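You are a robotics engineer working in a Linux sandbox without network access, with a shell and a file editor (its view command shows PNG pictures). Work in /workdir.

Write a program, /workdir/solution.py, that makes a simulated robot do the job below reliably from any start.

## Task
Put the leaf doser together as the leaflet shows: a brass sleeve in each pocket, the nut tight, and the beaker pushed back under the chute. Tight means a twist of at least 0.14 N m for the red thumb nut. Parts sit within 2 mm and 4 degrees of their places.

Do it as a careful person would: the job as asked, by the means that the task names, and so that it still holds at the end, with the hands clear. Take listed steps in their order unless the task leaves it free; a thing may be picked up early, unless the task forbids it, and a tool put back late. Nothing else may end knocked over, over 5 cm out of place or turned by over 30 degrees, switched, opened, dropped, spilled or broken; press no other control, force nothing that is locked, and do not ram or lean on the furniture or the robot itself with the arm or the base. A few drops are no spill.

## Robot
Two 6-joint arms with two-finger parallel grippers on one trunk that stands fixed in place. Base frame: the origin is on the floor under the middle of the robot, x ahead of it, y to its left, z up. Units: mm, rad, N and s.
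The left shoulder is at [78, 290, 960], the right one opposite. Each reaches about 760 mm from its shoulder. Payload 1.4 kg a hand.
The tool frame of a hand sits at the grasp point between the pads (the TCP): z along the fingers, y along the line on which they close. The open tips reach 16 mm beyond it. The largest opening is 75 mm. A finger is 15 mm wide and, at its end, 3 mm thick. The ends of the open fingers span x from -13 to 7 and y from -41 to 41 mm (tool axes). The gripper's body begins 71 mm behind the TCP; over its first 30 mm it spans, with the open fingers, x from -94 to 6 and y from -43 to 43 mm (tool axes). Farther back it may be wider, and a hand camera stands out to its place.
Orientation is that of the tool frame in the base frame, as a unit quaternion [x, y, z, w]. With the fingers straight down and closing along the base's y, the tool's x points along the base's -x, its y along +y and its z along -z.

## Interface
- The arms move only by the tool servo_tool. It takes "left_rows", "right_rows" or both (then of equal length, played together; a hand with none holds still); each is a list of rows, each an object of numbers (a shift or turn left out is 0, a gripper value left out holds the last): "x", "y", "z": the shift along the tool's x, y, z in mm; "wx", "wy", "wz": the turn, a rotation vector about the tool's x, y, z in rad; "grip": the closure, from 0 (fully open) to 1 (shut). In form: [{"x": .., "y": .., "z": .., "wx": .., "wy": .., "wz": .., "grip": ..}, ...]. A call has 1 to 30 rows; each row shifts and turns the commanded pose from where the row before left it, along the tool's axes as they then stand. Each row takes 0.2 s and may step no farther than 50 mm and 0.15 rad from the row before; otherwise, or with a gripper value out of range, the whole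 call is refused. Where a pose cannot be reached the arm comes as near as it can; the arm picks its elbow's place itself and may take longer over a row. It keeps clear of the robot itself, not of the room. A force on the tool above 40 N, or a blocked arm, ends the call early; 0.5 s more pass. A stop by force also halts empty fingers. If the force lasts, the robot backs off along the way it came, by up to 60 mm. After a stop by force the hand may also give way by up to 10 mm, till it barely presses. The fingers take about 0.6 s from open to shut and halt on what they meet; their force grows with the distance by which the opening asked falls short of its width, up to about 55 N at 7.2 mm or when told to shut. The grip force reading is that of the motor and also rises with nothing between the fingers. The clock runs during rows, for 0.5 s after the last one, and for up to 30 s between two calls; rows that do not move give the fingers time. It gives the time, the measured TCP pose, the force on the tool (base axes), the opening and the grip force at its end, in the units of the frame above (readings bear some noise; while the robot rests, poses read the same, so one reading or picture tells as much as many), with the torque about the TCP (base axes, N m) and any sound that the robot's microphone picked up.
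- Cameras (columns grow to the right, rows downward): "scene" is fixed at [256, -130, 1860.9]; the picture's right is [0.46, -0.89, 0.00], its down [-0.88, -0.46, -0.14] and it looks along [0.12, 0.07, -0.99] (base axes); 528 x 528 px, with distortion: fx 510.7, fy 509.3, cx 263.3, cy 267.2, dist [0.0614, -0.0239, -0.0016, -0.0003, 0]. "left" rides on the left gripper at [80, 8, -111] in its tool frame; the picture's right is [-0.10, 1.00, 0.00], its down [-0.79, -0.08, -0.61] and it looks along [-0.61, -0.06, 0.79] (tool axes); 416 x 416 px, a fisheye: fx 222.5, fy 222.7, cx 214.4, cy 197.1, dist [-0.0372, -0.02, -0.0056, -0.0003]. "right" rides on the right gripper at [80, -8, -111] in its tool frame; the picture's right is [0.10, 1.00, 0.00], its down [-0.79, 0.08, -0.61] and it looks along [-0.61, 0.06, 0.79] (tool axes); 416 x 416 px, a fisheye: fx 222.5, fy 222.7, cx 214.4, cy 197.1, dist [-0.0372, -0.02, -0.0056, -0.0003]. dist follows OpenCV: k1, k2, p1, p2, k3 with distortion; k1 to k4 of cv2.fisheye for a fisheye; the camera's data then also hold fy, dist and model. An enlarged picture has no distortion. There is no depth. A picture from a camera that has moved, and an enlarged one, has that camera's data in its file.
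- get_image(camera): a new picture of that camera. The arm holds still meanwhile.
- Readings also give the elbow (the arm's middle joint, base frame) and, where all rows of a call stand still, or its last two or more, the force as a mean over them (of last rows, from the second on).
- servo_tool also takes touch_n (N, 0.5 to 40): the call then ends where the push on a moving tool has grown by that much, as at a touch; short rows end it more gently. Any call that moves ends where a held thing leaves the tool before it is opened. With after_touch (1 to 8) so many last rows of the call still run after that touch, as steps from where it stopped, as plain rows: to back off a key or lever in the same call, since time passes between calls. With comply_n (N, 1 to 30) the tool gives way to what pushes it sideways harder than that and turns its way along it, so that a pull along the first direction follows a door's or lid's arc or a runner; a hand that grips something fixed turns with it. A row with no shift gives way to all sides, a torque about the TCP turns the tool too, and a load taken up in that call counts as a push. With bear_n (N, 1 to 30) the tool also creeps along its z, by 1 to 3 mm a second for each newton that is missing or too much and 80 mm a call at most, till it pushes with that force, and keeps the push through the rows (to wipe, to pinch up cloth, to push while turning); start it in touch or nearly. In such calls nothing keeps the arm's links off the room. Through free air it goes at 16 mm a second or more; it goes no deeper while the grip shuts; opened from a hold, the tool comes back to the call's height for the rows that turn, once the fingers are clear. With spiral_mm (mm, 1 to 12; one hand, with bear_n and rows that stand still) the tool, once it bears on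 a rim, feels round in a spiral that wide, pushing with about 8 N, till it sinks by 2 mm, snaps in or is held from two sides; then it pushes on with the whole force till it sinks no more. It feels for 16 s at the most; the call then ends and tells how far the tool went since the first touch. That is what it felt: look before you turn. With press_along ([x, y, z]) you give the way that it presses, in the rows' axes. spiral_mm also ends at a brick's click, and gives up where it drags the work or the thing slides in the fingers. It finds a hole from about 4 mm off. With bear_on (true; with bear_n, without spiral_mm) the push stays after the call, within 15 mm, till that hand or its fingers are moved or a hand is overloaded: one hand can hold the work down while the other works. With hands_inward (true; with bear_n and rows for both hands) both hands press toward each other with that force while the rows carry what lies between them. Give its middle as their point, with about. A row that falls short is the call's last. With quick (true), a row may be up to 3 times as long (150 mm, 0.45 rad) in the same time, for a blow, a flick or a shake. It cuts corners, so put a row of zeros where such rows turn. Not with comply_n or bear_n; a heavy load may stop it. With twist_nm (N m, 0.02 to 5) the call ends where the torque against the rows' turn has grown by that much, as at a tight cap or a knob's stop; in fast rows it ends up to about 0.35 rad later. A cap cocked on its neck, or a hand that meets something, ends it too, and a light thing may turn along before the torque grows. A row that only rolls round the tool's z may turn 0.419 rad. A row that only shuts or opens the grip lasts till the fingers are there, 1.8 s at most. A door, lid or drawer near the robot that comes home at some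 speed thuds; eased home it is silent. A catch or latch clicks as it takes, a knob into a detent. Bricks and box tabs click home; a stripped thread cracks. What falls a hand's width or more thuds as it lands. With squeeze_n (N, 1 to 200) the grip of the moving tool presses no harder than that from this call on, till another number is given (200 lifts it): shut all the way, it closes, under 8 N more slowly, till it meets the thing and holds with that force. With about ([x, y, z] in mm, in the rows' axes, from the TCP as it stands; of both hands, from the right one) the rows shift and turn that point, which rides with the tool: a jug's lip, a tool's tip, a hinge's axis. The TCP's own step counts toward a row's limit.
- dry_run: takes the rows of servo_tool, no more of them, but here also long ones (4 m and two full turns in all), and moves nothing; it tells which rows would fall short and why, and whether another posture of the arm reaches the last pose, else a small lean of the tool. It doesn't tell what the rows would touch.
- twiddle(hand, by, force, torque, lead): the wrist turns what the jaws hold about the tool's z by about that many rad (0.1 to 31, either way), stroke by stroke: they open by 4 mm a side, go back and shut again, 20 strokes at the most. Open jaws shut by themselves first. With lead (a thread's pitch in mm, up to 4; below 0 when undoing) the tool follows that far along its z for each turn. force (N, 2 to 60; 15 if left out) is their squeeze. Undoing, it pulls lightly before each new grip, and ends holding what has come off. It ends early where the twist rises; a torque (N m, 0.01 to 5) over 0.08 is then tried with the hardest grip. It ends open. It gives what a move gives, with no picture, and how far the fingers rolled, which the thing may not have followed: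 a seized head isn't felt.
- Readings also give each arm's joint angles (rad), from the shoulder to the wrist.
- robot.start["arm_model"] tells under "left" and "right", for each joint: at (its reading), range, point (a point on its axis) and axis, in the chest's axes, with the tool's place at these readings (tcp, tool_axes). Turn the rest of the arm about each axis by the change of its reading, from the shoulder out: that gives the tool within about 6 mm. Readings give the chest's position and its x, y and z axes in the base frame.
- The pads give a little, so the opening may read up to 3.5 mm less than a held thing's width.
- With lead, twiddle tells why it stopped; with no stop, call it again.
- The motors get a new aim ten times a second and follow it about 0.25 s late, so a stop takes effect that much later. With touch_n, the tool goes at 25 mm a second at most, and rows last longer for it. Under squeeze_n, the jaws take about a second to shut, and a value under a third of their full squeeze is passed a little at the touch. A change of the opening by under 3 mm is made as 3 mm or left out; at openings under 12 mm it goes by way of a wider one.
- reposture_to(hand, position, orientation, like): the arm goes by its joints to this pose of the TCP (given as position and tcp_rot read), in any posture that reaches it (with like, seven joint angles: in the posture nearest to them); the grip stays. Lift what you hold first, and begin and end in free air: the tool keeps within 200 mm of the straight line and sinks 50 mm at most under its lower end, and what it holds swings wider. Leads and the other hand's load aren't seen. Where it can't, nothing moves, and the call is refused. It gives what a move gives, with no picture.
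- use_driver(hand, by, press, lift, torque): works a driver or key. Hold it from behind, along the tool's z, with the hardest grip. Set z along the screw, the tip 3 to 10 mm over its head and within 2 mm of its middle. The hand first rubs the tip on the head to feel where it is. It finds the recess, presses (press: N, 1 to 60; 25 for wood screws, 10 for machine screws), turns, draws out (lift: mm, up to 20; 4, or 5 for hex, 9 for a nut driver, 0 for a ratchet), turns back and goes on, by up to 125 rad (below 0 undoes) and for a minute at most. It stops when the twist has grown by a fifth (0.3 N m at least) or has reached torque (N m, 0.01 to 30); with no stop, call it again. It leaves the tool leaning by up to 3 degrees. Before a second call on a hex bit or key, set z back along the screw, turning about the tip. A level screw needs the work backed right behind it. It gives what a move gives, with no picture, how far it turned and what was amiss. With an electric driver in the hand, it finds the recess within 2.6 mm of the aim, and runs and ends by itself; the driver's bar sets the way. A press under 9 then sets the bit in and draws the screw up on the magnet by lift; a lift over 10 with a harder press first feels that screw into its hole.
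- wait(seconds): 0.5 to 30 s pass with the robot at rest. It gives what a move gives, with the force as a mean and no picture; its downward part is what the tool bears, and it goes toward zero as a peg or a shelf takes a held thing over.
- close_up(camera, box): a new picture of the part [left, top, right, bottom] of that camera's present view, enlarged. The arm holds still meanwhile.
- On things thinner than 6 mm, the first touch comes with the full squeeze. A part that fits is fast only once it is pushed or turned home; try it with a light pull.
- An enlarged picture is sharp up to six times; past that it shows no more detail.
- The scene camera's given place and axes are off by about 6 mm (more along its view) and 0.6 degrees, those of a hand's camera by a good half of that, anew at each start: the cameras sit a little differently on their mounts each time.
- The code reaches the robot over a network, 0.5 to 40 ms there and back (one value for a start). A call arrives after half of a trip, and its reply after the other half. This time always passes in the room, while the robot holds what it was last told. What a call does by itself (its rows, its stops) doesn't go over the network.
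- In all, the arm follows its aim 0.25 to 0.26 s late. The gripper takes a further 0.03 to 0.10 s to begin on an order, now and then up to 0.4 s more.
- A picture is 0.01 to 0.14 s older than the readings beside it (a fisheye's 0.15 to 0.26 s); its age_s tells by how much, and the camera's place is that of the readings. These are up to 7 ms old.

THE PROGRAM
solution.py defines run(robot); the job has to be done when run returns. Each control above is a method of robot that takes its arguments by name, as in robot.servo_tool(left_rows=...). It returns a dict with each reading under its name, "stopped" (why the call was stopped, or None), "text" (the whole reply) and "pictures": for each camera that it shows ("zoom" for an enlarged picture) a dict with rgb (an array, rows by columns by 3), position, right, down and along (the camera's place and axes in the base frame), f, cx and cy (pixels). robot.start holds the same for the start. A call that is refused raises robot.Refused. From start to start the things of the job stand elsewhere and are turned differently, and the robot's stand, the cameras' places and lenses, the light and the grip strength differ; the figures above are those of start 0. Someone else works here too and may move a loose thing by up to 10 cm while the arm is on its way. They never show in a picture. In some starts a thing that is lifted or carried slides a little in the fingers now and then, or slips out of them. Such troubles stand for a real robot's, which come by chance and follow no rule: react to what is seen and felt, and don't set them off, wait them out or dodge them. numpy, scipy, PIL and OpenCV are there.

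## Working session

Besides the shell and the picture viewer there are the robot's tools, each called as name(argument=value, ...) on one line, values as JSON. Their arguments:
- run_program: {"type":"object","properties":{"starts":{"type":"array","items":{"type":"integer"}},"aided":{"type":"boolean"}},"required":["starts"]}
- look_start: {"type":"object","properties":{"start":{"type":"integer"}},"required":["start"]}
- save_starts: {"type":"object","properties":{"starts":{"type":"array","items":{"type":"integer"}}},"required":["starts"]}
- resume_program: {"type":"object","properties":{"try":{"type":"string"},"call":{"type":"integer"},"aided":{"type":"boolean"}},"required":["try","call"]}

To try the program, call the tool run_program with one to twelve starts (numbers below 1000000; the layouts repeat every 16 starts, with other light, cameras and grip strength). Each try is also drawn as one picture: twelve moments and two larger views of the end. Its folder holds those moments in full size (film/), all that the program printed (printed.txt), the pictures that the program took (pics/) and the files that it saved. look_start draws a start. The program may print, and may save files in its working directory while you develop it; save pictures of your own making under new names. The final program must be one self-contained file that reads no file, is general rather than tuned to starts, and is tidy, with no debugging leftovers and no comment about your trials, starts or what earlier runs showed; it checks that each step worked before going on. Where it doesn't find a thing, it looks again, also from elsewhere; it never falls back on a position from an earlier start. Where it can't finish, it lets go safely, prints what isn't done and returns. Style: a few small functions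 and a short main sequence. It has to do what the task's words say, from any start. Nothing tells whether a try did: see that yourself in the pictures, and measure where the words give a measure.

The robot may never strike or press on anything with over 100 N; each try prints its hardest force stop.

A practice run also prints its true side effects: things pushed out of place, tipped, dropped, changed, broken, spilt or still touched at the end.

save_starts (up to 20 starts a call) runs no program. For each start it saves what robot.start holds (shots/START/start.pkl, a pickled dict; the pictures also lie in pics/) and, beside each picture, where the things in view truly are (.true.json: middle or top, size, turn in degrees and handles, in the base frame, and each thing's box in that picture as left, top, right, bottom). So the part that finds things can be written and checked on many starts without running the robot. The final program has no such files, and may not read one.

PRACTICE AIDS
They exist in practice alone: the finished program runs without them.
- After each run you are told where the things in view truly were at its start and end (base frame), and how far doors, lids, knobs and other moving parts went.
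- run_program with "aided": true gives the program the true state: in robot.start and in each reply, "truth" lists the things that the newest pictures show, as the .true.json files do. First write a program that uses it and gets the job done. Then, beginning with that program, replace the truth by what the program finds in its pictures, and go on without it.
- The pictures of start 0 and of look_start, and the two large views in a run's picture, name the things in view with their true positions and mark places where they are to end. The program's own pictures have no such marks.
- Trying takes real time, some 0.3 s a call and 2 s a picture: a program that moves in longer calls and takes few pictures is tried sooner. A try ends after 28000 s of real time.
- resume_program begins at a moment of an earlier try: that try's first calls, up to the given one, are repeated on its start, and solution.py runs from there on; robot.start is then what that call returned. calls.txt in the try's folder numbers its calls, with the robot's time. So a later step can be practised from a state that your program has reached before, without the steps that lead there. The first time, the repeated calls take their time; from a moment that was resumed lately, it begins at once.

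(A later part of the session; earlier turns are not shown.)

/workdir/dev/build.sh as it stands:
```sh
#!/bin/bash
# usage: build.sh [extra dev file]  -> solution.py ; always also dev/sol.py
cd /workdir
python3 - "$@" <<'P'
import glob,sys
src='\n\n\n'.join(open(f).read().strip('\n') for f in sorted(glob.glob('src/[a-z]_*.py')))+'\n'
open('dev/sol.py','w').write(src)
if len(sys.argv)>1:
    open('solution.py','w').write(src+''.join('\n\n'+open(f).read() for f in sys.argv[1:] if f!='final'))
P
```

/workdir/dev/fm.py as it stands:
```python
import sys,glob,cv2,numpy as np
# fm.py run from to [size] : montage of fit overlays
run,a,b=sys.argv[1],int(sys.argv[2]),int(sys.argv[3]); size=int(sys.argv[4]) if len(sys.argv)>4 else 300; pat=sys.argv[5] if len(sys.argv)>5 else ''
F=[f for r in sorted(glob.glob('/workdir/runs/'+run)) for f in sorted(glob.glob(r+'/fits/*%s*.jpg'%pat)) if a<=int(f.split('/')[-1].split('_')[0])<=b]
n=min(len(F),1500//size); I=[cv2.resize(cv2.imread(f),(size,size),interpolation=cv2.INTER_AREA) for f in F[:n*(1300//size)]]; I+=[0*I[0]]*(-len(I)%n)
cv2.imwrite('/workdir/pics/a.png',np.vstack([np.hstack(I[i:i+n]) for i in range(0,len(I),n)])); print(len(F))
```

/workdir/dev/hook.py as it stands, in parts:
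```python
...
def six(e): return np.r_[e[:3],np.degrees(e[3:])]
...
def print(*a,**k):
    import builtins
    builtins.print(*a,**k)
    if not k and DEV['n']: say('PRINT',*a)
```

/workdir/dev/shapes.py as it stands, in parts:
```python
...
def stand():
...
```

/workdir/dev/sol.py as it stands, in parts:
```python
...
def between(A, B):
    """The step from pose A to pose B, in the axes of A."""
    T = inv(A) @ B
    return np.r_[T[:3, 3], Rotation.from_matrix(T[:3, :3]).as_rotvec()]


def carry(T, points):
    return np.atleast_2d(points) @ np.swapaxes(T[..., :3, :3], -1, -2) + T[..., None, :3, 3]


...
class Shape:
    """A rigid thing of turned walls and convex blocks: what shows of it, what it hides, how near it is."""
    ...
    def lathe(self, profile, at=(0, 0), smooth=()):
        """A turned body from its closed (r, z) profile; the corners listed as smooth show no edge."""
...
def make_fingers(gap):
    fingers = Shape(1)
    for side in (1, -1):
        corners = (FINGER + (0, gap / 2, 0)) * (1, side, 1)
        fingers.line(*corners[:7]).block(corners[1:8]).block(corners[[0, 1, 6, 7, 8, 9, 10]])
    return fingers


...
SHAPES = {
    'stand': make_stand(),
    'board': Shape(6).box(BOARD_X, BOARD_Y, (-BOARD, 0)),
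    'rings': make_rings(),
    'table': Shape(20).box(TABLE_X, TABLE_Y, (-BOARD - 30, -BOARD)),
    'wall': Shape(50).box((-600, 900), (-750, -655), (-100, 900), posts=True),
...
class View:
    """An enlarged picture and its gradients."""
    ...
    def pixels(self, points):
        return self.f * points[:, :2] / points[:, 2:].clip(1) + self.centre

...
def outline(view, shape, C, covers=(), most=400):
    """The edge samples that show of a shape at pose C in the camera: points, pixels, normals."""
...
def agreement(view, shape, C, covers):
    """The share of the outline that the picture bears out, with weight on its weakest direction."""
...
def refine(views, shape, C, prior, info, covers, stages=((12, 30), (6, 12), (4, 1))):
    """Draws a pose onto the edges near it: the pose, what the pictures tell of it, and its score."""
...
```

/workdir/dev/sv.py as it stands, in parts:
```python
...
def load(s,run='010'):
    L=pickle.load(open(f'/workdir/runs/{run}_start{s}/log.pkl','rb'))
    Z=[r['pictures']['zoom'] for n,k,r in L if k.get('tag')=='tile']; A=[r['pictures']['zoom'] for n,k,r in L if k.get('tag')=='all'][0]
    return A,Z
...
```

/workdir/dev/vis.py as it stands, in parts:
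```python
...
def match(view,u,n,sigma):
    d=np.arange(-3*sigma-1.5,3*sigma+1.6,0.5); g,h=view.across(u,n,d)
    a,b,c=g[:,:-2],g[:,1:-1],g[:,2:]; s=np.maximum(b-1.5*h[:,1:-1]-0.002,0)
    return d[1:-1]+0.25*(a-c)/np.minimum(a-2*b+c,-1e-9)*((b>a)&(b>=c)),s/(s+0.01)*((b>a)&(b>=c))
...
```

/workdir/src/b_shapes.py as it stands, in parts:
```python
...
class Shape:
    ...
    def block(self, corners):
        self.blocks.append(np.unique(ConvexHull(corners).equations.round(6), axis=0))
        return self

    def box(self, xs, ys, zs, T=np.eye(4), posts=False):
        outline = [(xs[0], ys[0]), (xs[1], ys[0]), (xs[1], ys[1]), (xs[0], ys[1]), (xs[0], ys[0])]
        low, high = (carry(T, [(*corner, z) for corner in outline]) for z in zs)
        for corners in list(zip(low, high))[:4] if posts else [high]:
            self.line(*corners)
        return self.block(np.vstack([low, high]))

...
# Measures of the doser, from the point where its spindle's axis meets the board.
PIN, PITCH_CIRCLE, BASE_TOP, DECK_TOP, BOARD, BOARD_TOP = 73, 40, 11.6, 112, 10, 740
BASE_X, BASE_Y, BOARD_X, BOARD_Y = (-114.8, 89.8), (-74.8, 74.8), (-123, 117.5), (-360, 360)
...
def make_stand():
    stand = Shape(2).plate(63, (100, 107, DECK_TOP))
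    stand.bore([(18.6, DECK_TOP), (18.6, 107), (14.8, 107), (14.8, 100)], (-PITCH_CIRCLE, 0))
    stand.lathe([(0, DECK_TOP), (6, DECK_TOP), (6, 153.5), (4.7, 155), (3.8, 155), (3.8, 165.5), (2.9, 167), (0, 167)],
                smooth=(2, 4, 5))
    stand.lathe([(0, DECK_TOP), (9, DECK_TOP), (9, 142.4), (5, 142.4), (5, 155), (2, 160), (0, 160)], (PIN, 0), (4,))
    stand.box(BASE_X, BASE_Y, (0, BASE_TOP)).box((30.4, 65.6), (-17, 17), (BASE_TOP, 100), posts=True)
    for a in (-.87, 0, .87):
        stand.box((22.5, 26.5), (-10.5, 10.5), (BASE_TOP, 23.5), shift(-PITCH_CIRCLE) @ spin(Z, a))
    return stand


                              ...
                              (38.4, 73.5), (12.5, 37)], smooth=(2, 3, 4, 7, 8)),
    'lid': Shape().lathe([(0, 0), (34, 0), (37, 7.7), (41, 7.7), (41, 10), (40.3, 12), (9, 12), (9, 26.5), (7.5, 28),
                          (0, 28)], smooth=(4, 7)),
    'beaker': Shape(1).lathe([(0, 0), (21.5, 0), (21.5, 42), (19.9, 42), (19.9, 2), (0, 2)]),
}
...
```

View /workdir/pics/a.png

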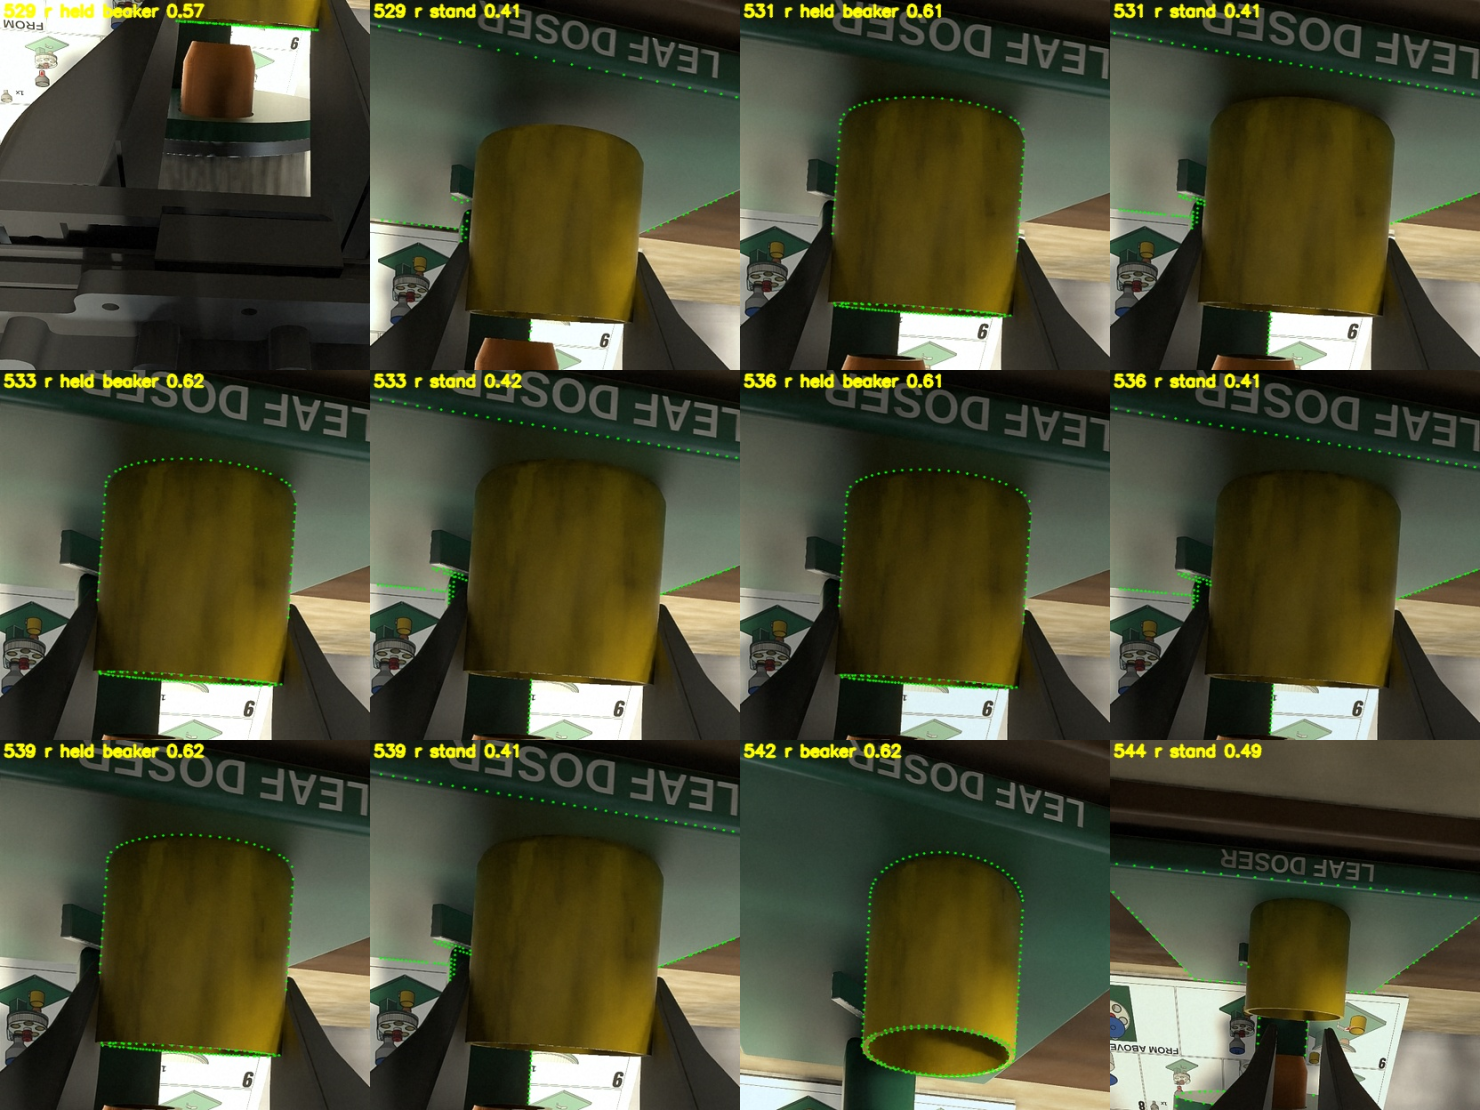

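```bash
cd /workdir && export OMP_NUM_THREADS=1 && python3 - <<'P'
import pickle,numpy as np
for s in (13,0,15,3):
    L=pickle.load(open(f'runs/023_start{s}/log.pkl','rb')); o=[]
    for i,l in enumerate(L):
        if 'twist_nm' in l[2]:
            n='left' if 'left_rows' in l[2] else 'right'; r=l[3]
            o.append('%.2f%s'%(r[n+'_torque'][2],'*' if r['stopped'] else '')); last=(n,r[n+'_finger_gap'],r[n+'_gripper_force'],len(l[2][n+'_rows']))
    print(s,last,len(o),' '.join(o[20:]))
P
grep NUT runs/023_start0/log.txt | awk 'NR>26 && NR%3==0' | cut -c1-60; grep -v ' fit ' runs/023_start3/log.txt | sed -n '/===== hopper/,$p' | cut -c1-170 | head -50;  python3 dev/fm.py 023_start3 500 570 300 lid
```

```text
13 ('left', 29.2, 31.6, 14) 47 0.08 0.05 0.05 0.11 0.06 0.07 0.06 0.08 0.07 0.10 0.24 0.38 -0.11* 0.26 0.26 0.30 0.19 0.37 0.21 0.23 0.18 0.29 0.26 -0.03* 0.32 -0.14* -0.07*
0 ('right', 29.3, 30.6, 14) 60 0.09 0.05 0.11 0.06 0.09 -0.01 0.01 0.12 0.02 0.07 0.25 -0.10 -0.05* 0.05 0.06 0.21 0.08 0.15 0.05 0.17 0.09 0.04 0.10 -0.05* 0.11 0.15 0.11 0.11 0.11 0.06 0.07 0.10 0.10 -0.25* -0.08 -0.02 0.13 -0.03 0.04 -0.29*
15 ('right', 29.1, 31.7, 14) 32 0.03 0.03 0.07 0.01 0.07 0.06 0.06 0.04 0.09 0.04 -0.12* -0.14*
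3 ('right', 29.6, 38.0, 14) 37 0.07 0.04 0.04 0.00 0.06 0.04 0.05 0.04 0.03 0.03 0.39 -0.05* 0.46 -0.08* 0.37 -0.09* -0.08*
359 NUT 26 1.4 0 [ 1.3  0.4 24.4]
374 NUT 29 0.5 0 [ 1.8  0.3 26.2]
389 NUT 32 0.1 0 [ 2.1 -0.5 23.9]
404 NUT 35 0.1 0 [ 0.7 -0.3 24.6]
419 NUT 38 0.1 0 [-0.5  1.4 24.2]
434 NUT 41 0.1 0 [-1.   0.7 23.2]
449 NUT 44 0.0 1 [-0.3  2.6 24.3]
464 NUT 47 0.1 0 [ 0.9  0.9 24.6]
479 NUT 50 0.1 0 [-0.8  1.5 25.1]
494 NUT 53 0.0 0 [ 0.4 -0.3 24.2]
509 NUT 56 0.1 0 [-1.6  1.6 23.1]
524 NUT 59 0.1 0 [-2.4  2.1 24.1]
421 ===== hopper 10 173
423 update 10s hopper [ 595. -376.  797.] tilt 0 az -19 -> hopper [ 590. -378.  798.] tilt 2 az 23 0.54 missing []
423 plan right pitch 54 gap 25.0 stage False 0s
426   app [ 0.1 -1.4 -1.5] q [-2.8  5.  -6.1  7.1  1.2 -1.6] F [-2.7, 0.4, 0.8]
429 taken 4.8 [ 0.6 -0.3  1.7  0.3  0.8 -0.8]
431   app [-1.4  1.2 -0.1] q [ 3.2  0.4 -2.2  4.6 -1.6  2.5] F [4.8, 3.0, -0.6]
433 HIGH [ 1.5  3.3 29.3]
433 PRINT hopper: out of reach; trying again
436   app [2.3 0.7 2. ] q [  1.9   1.2 -11.3   9.5   1.8   2.9] F [1.0, 0.1, 0.4]
437   app [2.8 0.5 3.4] q [ 2.9 -2.2 -9.8  6.6 -2.2  6.9] F [-0.6, 0.3, -0.1]
437 SET [ 3.4  0.7 -0.7]
441 update 8s hopper [ 506. -507.  788.] tilt 0 az 0 -> hopper [ 523. -512.  782.] tilt 1 az -0 0.46 missing []
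441 plan right pitch 54 gap 25.0 stage False 0s
444   app [-0.9  0.2 -1.6] q [ 2.9  2.7 -0.7  4.  -9.6  2.9] F [-3.3, 0.9, -0.1]
447 taken 4.4 [-1.1 -0.1  1.2  0.4  0.9 -1.2]
449   app [-1.8  1.1 -3.2] q [0.8 3.6 0.4 6.  6.4 6.7] F [5.3, 3.5, -0.4]
451 HIGH [-2.6  0.  30.7]
452   app [-1.9  1.2 -1.1] q [ 1.8 -2.5  6.7 -0.5  4.6  2.6] F [2.9, 2.5, 0.3]
453 HOVER [-2.3  1.3 22. ]
454   app [0.6 1.  3.3] q [-0.3 -1.6 -4.2 -3.2  3.6  2.3] F [4.9, 2.3, 0.8]
455 PROBE [ 1.1  1.  10.7]
456 DOWN [ 0.4  0.4 -0. ] [4.0, 1.8, -0.1]
459 END [-0.4 -0.3 -2.8  0.1  0.7  0. ]
459 ===== lid 11 203
461 update 1s lid [ 458. -340.  754.] tilt 0 az -81 -> lid [ 449. -341.  755.] tilt 1 az -18 0.56 missing []
461 plan right pitch 65 gap 40 stage False 0s
464   app [ 0.1  2.  -0.5] q [ 4.  -0.6 -1.2  5.7  2.3  7.4] F [-1.0, 0.2, 1.6]
467 PRINT lid: the lid is not in the fingers; trying again
470   app [-0.4 -0.3  0.4] q [-0.6 -4.6 -2.3 14.3 -1.5 -2.1] F [-2.2, 0.2, 2.4]
471   app [-0.3  0.4  0.3] q [ 1.4 -4.3  0.1  8.8 -3.5  1.9] F [-1.5, 0.0, 2.2]
471 SET [-0.4  0.5 -3.8]
475 update 1s lid [ 476. -448.  744.] tilt 0 az 0 -> lid [ 474. -457.  740.] tilt 0 az -42 0.58 missing []
475 plan right pitch 65 gap 40 stage False 0s
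478   app [-0.1  1.7 -0.8] q [ 3.4  0.7 -0.2  3.6 -0.7  0.9] F [-1.8, 1.8, 1.7]
481 PRINT lid: the lid is not in the fingers; trying again
484   app [-0.7 -0.6 -1.2] q [-1.7  1.5 -2.3  7.6 -1.1 -1.1] F [-1.8, 0.1, 1.3]
485   app [ 1.6 -0.5  1.3] q [ 0.3 -2.8 -8.9 13.6  1.9  3.9] F [-0.8, 0.2, 0.8]
485 SET [ 1.6 -0.4 -2.7]
489 update 0s lid [ 476. -448.  744.] tilt 0 az 0 ->  missing ['lid']
501 update 2s None -> lid [ 481. -453.  744.] tilt 0 az -74 0.55 missing []
503 update 0s lid [ 481. -453.  744.] tilt 0 az -74 -> lid [ 481. -453.  739.] tilt 0 az -46 0.55 missing []
503 plan right pitch 65 gap 40 stage False 0s
506   app [-0.5  0.3  0.3] q [-1.3 -2.5  0.3  5.   4.2 -1.6] F [-1.0, 0.8, 1.6]
509 PRINT lid: the lid is not in the fingers; trying again
512   app [-0.4  0.5 -0.4] q [ 1.9 -4.5 -3.3 19.2 -4.6 -1.3] F [-1.7, 0.6, 0.9]
513   app [ 0.1  0.7 -0.1] q [ 1.9  0.1  1.9 -4.3 -2.6  5.7] F [-1.9, 0.7, 1.8]
513 SET [ 0.   0.7 -4.1]
517 update 1s lid [ 476. -448.  744.] tilt 0 az 0 -> lid [ 472. -451.  740.] tilt 0 az -139 0.57 missing []
517 plan right pitch 65 gap 40 stage False 0s
520   app [ 0.4  0.4 -0.3] q [ 1.4  0.7 -2.1  3.1 -0.3  0.1] F [-1.2, 0.5, 2.4]
11
```

View /workdir/pics/a.png

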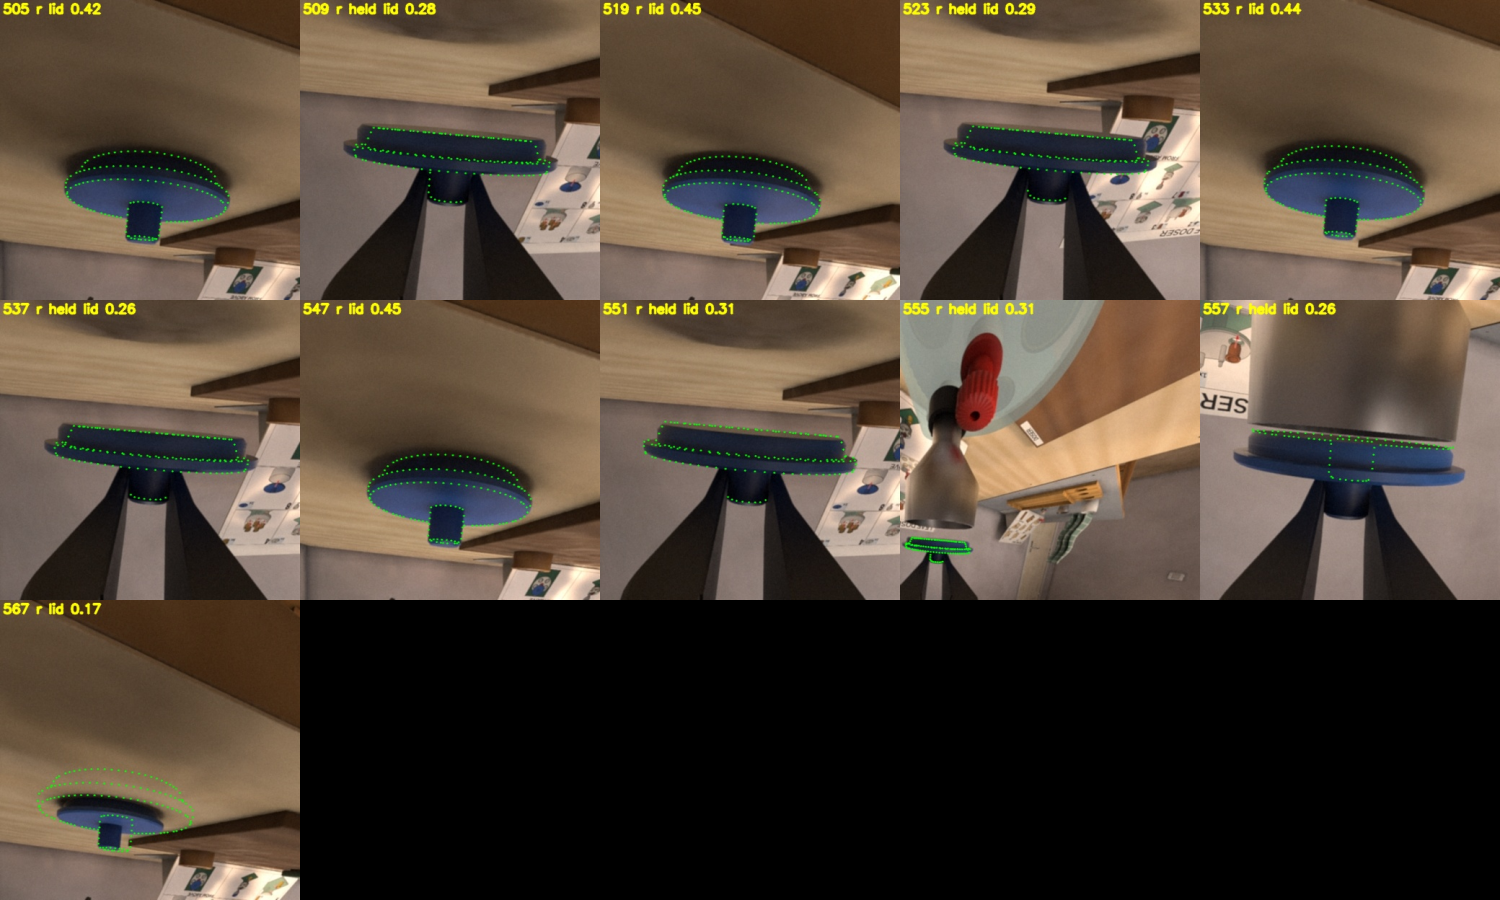

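```bash
cd /workdir && export OMP_NUM_THREADS=1 && cat > dev/fl.py <<'P'
exec(open('/workdir/dev/sol.py').read()); exec(open('/workdir/dev/hook.py').read())
import glob
fit=_fit
def load(pat):
    f=sorted(glob.glob('/workdir/runs/'+pat+'.pkl'))[0]; d=pickle.load(open(f,'rb'))
    d['views']=[View(dict(rgb=cv2.imdecode(v['jpg'],1),f=v['f'],cx=v['cx'],cy=v['cy'])) for v in d['views']]
    d['covers']=[(SHAPES[k] if k!='fingers' else make_fingers(d['gap']),T) for k,T in d['covers']]; d['name']=f
    return d
def draw(v,shape,C,covers=(),k=1,gamma=1):
    im=cv2.resize((255*(np.clip(v.rgb,0,255)/255)**gamma).astype(np.uint8),None,fx=k,fy=k,interpolation=cv2.INTER_CUBIC)
    if shape is not None:
      for x,y in (outline(v,shape,C,covers,300)[1]+.5)*k-.5: cv2.circle(im,(int(x*16),int(y*16)),14,(0,255,0),-1,cv2.LINE_AA,4)
    return im
def show(ims,n=2,path='/workdir/pics/a.png'):
    h,w=max(i.shape[0] for i in ims),max(i.shape[1] for i in ims)
    ims=[np.pad(i,((0,h-i.shape[0]),(0,w-i.shape[1]),(0,0))) for i in ims]; ims+=[0*ims[0]]*(-len(ims)%n)
    cv2.imwrite(path,np.vstack([np.hstack(ims[i:i+n]) for i in range(0,len(ims),n)])[...,::-1])
P
python3 - <<'P'
exec(open('/workdir/dev/fl.py').read())
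I=[]
for pat in ('023_start3/fits/557*held_lid','023_start3/fits/509*held_lid','023_start13/fits/511*held_lid'):
    d=load(pat); v=d['views'][0]; print(v.size,v.f,d['prior'][:3,3],six(between(d['prior'],d['C'])))
    u=v.pixels(carry(d['prior'],SHAPES['lid'].points)); y0,y1=int(u[:,1].min()-25),int(u[:,1].max()+10)
    I.append(draw(v,SHAPES['lid'],d['prior'],d['covers'],3,.55)[3*max(y0,0):3*y1])
show(I,1)
P
```

```text
[416 416] 549.7 [ -0.1 -28.2 159. ] [  6.1   0.7 -12.9  -0.1  -1.3   0.7]
[416 416] 506.3 [  0.  -29.8 146.5] [ 9.7  1.   3.3  0.1 -2.1  0. ]
[416 416] 427.2 [  0.6 -33.4 136.8] [-1.  -0.1 -0.  -0.   0.   0. ]
```

View /workdir/pics/a.png

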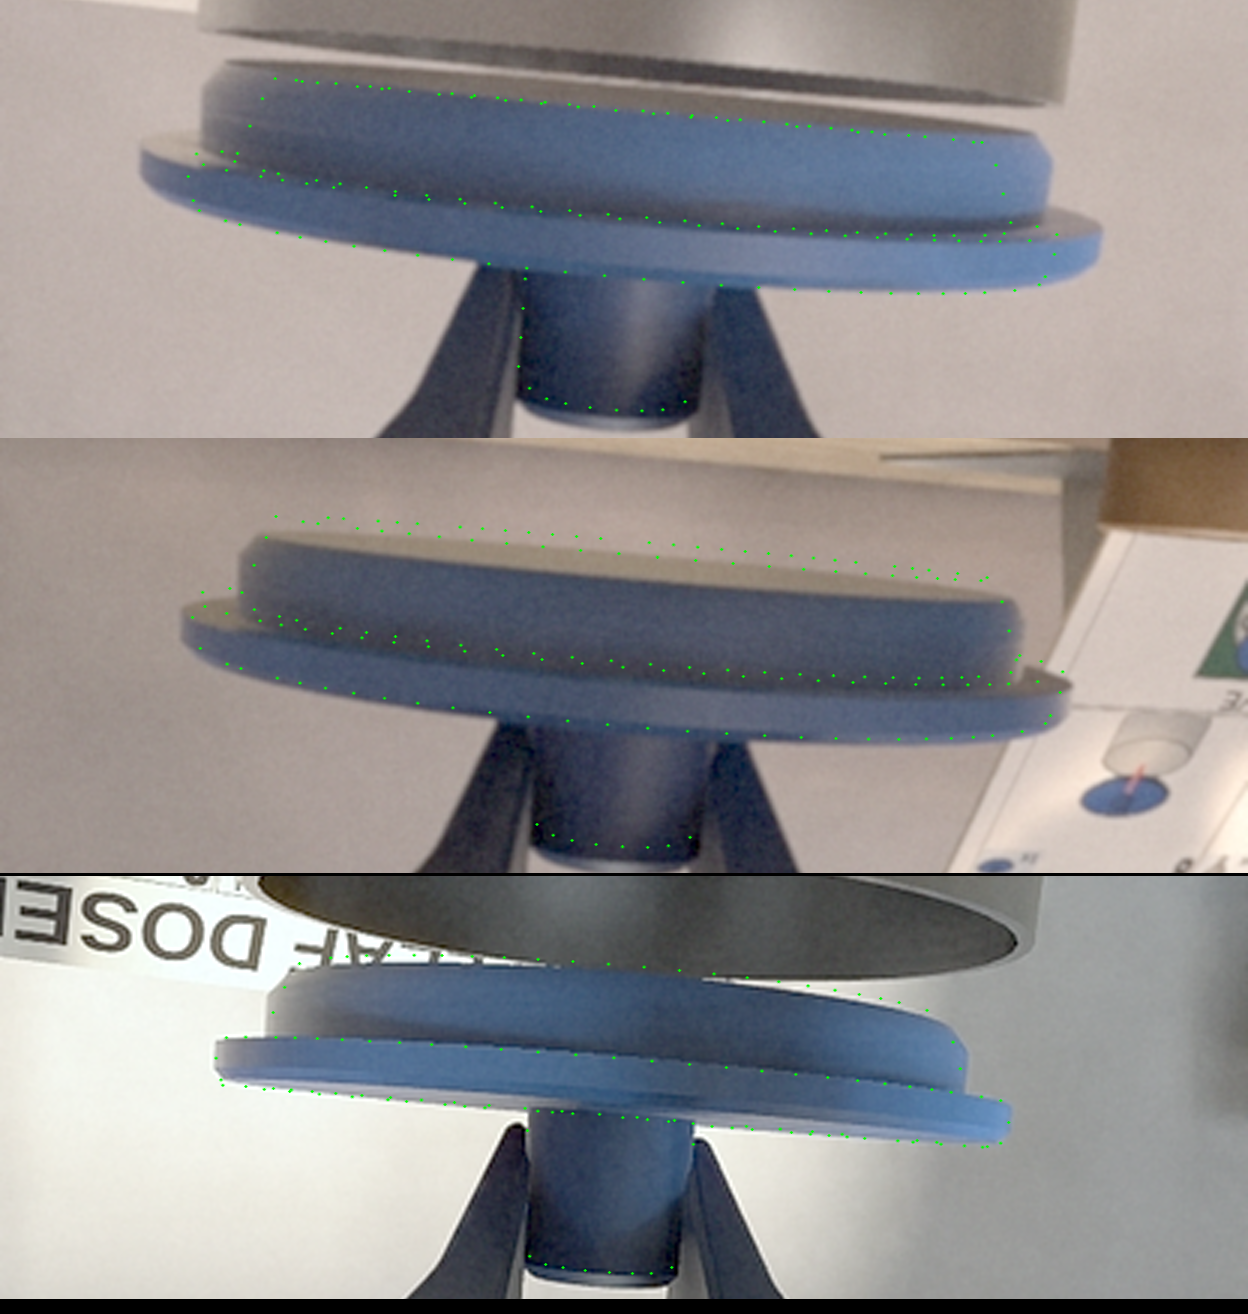

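```bash
cd /workdir && export OMP_NUM_THREADS=1 && cat > dev/prof.py <<'P'
exec(open('/workdir/dev/fl.py').read())
def tune(make,p,D,steps,rounds=2):
    def score(p,keep=False):
        s=make(*p); out=[]
        for d in D:
            C=refine(d['views'][:1],s,d['C'],d['prior'],inv(d['doubt']*4),d['covers'],((5,6),(3,1)))[0]; out.append(agreement(d['views'][0],s,C,d['covers']))
            if keep: d['C']=C
        return np.mean(out) if not keep else np.array(out)
    p=np.array(p,float); s=make(*p)
    for d in D: d['C']=fit(d['views'][:1],s,d['prior'],d['doubt']*2,d['covers'])[0]
    print(np.round(score(p,True),2).tolist())
    for r in range(rounds):
        for i in range(len(p)):
            xs=np.array([-2,-1,0,1,2])*steps[i]; v=[score(p+x*np.eye(len(p))[i]) for x in xs]; p[i]+=xs[np.argmax(v)]
        print(p.round(2).tolist(),np.round(score(p,True),2).tolist())
    return p
P
python3 - <<'P'
exec(open('/workdir/dev/prof.py').read())
D=[load(p) for p in ('023_start3/fits/509*held_lid','023_start3/fits/523*held_lid','023_start3/fits/505*r_lid','023_start13/fits/511*held_lid','023_start13/fits/505*held_lid','023_start13/fits/501*r_lid','023_start13/fits/516*r_lid')]+[load(f[14:-4]) for f in sorted(glob.glob('/workdir/runs/023_start15/fits/*lid.pkl'))[:2]]
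def make(r0,z1,r1,z2,z3,r4,z4,rk,zk):
    return Shape().lathe([(0,0),(r0,0),(r1,z1),(r1,z2),(41,z2),(41,z3),(r4,z4),(rk,z4),(rk,zk),(rk-1.3,28),(0,28)],smooth=(2,5,8))
p=tune(make,(35,2.5,36.8,7,10,40,11,9,26.7),D,(.3,.4,.2,.2,.3,.3,.2,.15,.3))
show([draw(d['views'][0],make(*p),d['C'],d['covers'],1.2,.6) for d in D],3)
P
```

```text
[0.39, 0.44, 0.47, 0.53, 0.47, 0.59, 0.58, 0.55, 0.47]
[34.4, 2.1, 36.8, 7.2, 9.7, 40.3, 10.8, 9.0, 26.7] [0.47, 0.48, 0.53, 0.59, 0.53, 0.66, 0.58, 0.61, 0.57]
[34.4, 2.5, 36.6, 7.2, 9.4, 40.0, 10.6, 9.0, 26.1] [0.49, 0.46, 0.53, 0.63, 0.58, 0.69, 0.65, 0.61, 0.57]
```

View /workdir/pics/a.png

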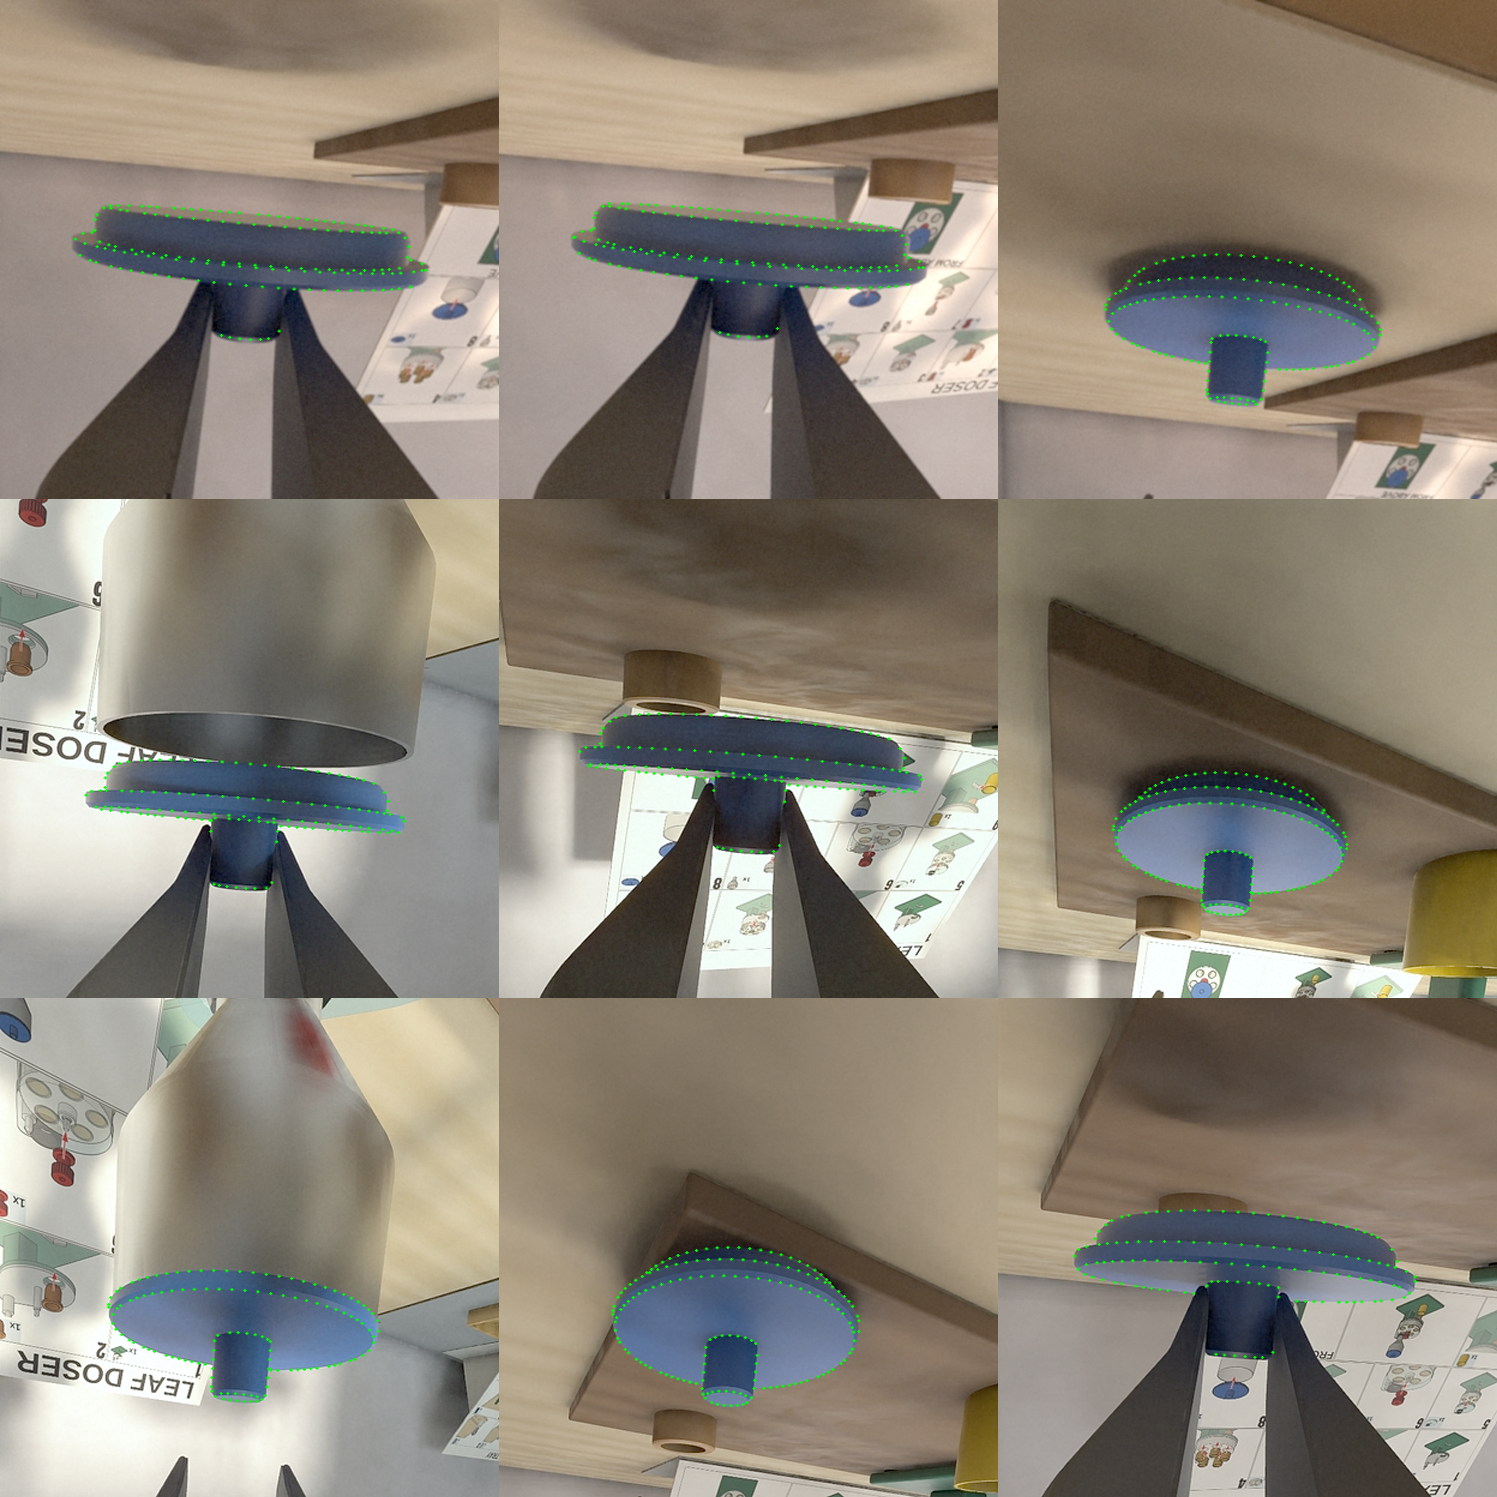

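```bash
cd /workdir && export OMP_NUM_THREADS=1 && python3 - <<'P'
p='src/b_shapes.py'; s=open(p).read()
a=s.index("    'lid': Shape()"); b=s.index("    'beaker': Shape(1)")
s=s[:a]+"""    'lid': Shape().lathe([(0, 0), (34.4, 0), (36.7, 2.5), (36.7, 7.1), (41, 7.1), (41, 9.5), (40, 10.7), (9, 10.7),
                          (9, 26.2), (7.7, 28), (0, 28)], smooth=(2, 5, 8)),
"""+s[b:]
s=s.replace("73, 40, 11.6, 112","73, 40, 14, 112")
s=s.replace("stand.box(BASE_X, BASE_Y, (0, BASE_TOP)).box(","stand.box(BASE_X, BASE_Y, (0, 11.6)).block(list(product((-112, 87), (-72, 72), (0, BASE_TOP))))\n    stand.box(")
open(p,'w').write(s)
P
dev/build.sh; cat > dev/ag.py <<'P'
import sys,glob,re,numpy as np,collections
D=collections.defaultdict(list)
for f in sorted(glob.glob('/workdir/runs/%s/log.txt'%sys.argv[1])):
    step=''
    for l in open(f):
        if '=====' in l: step=l.split()[2]
        m=re.match(r' *(\d+)   fit . (.*?) (\d\.\d\d) ',l)
        if m: D[step+': '+m[2]].append((float(m[3]),f.split('/')[-2][4:]+':'+m[1]))
for k,v in D.items():
    v.sort(); print('%-26s n=%3d med %.2f  low'%(k,len(v),v[len(v)//2][0]),' '.join('%.2f(%s)'%x for x in v[:3]).replace('start',''))
P
python3 dev/ag.py '023_*'
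```

```text
: fingers                  n=  8 med 0.67  low 0.62(0:2) 0.62(15:2) 0.65(13:2)
: stand                    n= 24 med 0.58  low 0.41(15:25) 0.47(15:21) 0.48(0:25)
chute: chute               n=  8 med 0.70  low 0.57(13:41) 0.57(15:44) 0.65(0:40)
chute: held chute          n= 16 med 0.66  low 0.55(0:44) 0.57(0:52) 0.59(3:52)
chute: stand               n= 12 med 0.61  low 0.52(0:52) 0.54(0:48) 0.54(0:50)
wheel: wheel               n=  8 med 0.62  low 0.53(15:87) 0.57(0:76) 0.58(13:77)
wheel: held wheel          n= 17 med 0.52  low 0.41(15:76) 0.41(15:80) 0.42(15:78)
wheel: stand               n= 13 med 0.61  low 0.51(15:76) 0.51(15:80) 0.55(15:78)
sleeve: sleeve             n= 42 med 0.65  low 0.28(0:179) 0.48(15:170) 0.55(3:187)
sleeve: held sleeve        n= 82 med 0.60  low 0.46(15:114) 0.46(15:166) 0.49(15:103)
sleeve: stand              n= 20 med 0.59  low 0.48(15:118) 0.49(15:162) 0.50(15:184)
sleeve: wheel              n= 62 med 0.50  low 0.38(15:145) 0.39(0:133) 0.39(15:125)
cover: cover               n=  8 med 0.59  low 0.52(3:211) 0.58(3:194) 0.59(0:207)
cover: held cover          n= 21 med 0.50  low 0.34(3:207) 0.37(3:203) 0.37(3:205)
cover: stand               n= 17 med 0.65  low 0.55(3:203) 0.58(3:207) 0.61(3:205)
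nut: nut                   n=  8 med 0.52  low 0.47(3:232) 0.48(3:215) 0.52(13:215)
nut: held nut              n= 16 med 0.45  low 0.37(3:229) 0.39(3:227) 0.41(3:225)
nut: stand                 n= 12 med 0.42  low 0.00(0:223) 0.00(15:233) 0.16(3:229)
tighten: cover             n=179 med 0.51  low 0.40(13:451) 0.40(13:471) 0.41(13:401)
tighten: nut               n=179 med 0.53  low 0.36(13:235) 0.42(3:234) 0.45(13:381)
hopper: hopper             n=  7 med 0.54  low 0.43(3:443) 0.47(15:404) 0.47(3:425)
hopper: held hopper        n= 14 med 0.57  low 0.38(3:429) 0.38(3:447) 0.54(13:485)
hopper: stand              n=  4 med 0.30  low 0.00(3:451) 0.15(3:433) 0.30(13:489)
hopper: cover              n= 10 med 0.57  low 0.50(3:455) 0.52(13:489) 0.52(13:493)
lid: lid                   n= 14 med 0.45  low 0.17(3:567) 0.42(3:505) 0.42(3:598)
lid: held lid              n= 23 med 0.32  low 0.26(3:467) 0.26(3:537) 0.26(3:557)
lid: stand                 n=  4 med 0.00  low 0.00(13:509) 0.00(15:434) 0.00(3:555)
lid: hopper                n= 10 med 0.50  low 0.35(15:444) 0.44(13:513) 0.45(3:555)
beaker: beaker             n=  4 med 0.68  low 0.62(13:542) 0.66(13:520) 0.68(15:452)
beaker: held beaker        n= 36 med 0.63  low 0.43(15:456) 0.57(13:529) 0.60(15:479)
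beaker: stand              n= 33 med 0.43  low 0.34(15:515) 0.35(15:517) 0.38(15:519)
push: stand                n=  1 med 0.49  low 0.49(13:544)
```

```bash
cd /workdir && export OMP_NUM_THREADS=1 && python3 - <<'P'
exec(open('/workdir/dev/fl.py').read())
D=[load(p) for p in ('023_start3/fits/207*held_cover','023_start3/fits/229*held_nut','023_start3/fits/429*held_hopper','023_start15/fits/444*r_hopper','023_start13/fits/235*nut','023_start0/fits/179*sleeve')]
show([draw(d['views'][0],SHAPES[d['kind']],d['C'],d['covers'],1.2,.6) for d in D],3)
P
```

```text
(no output)
```

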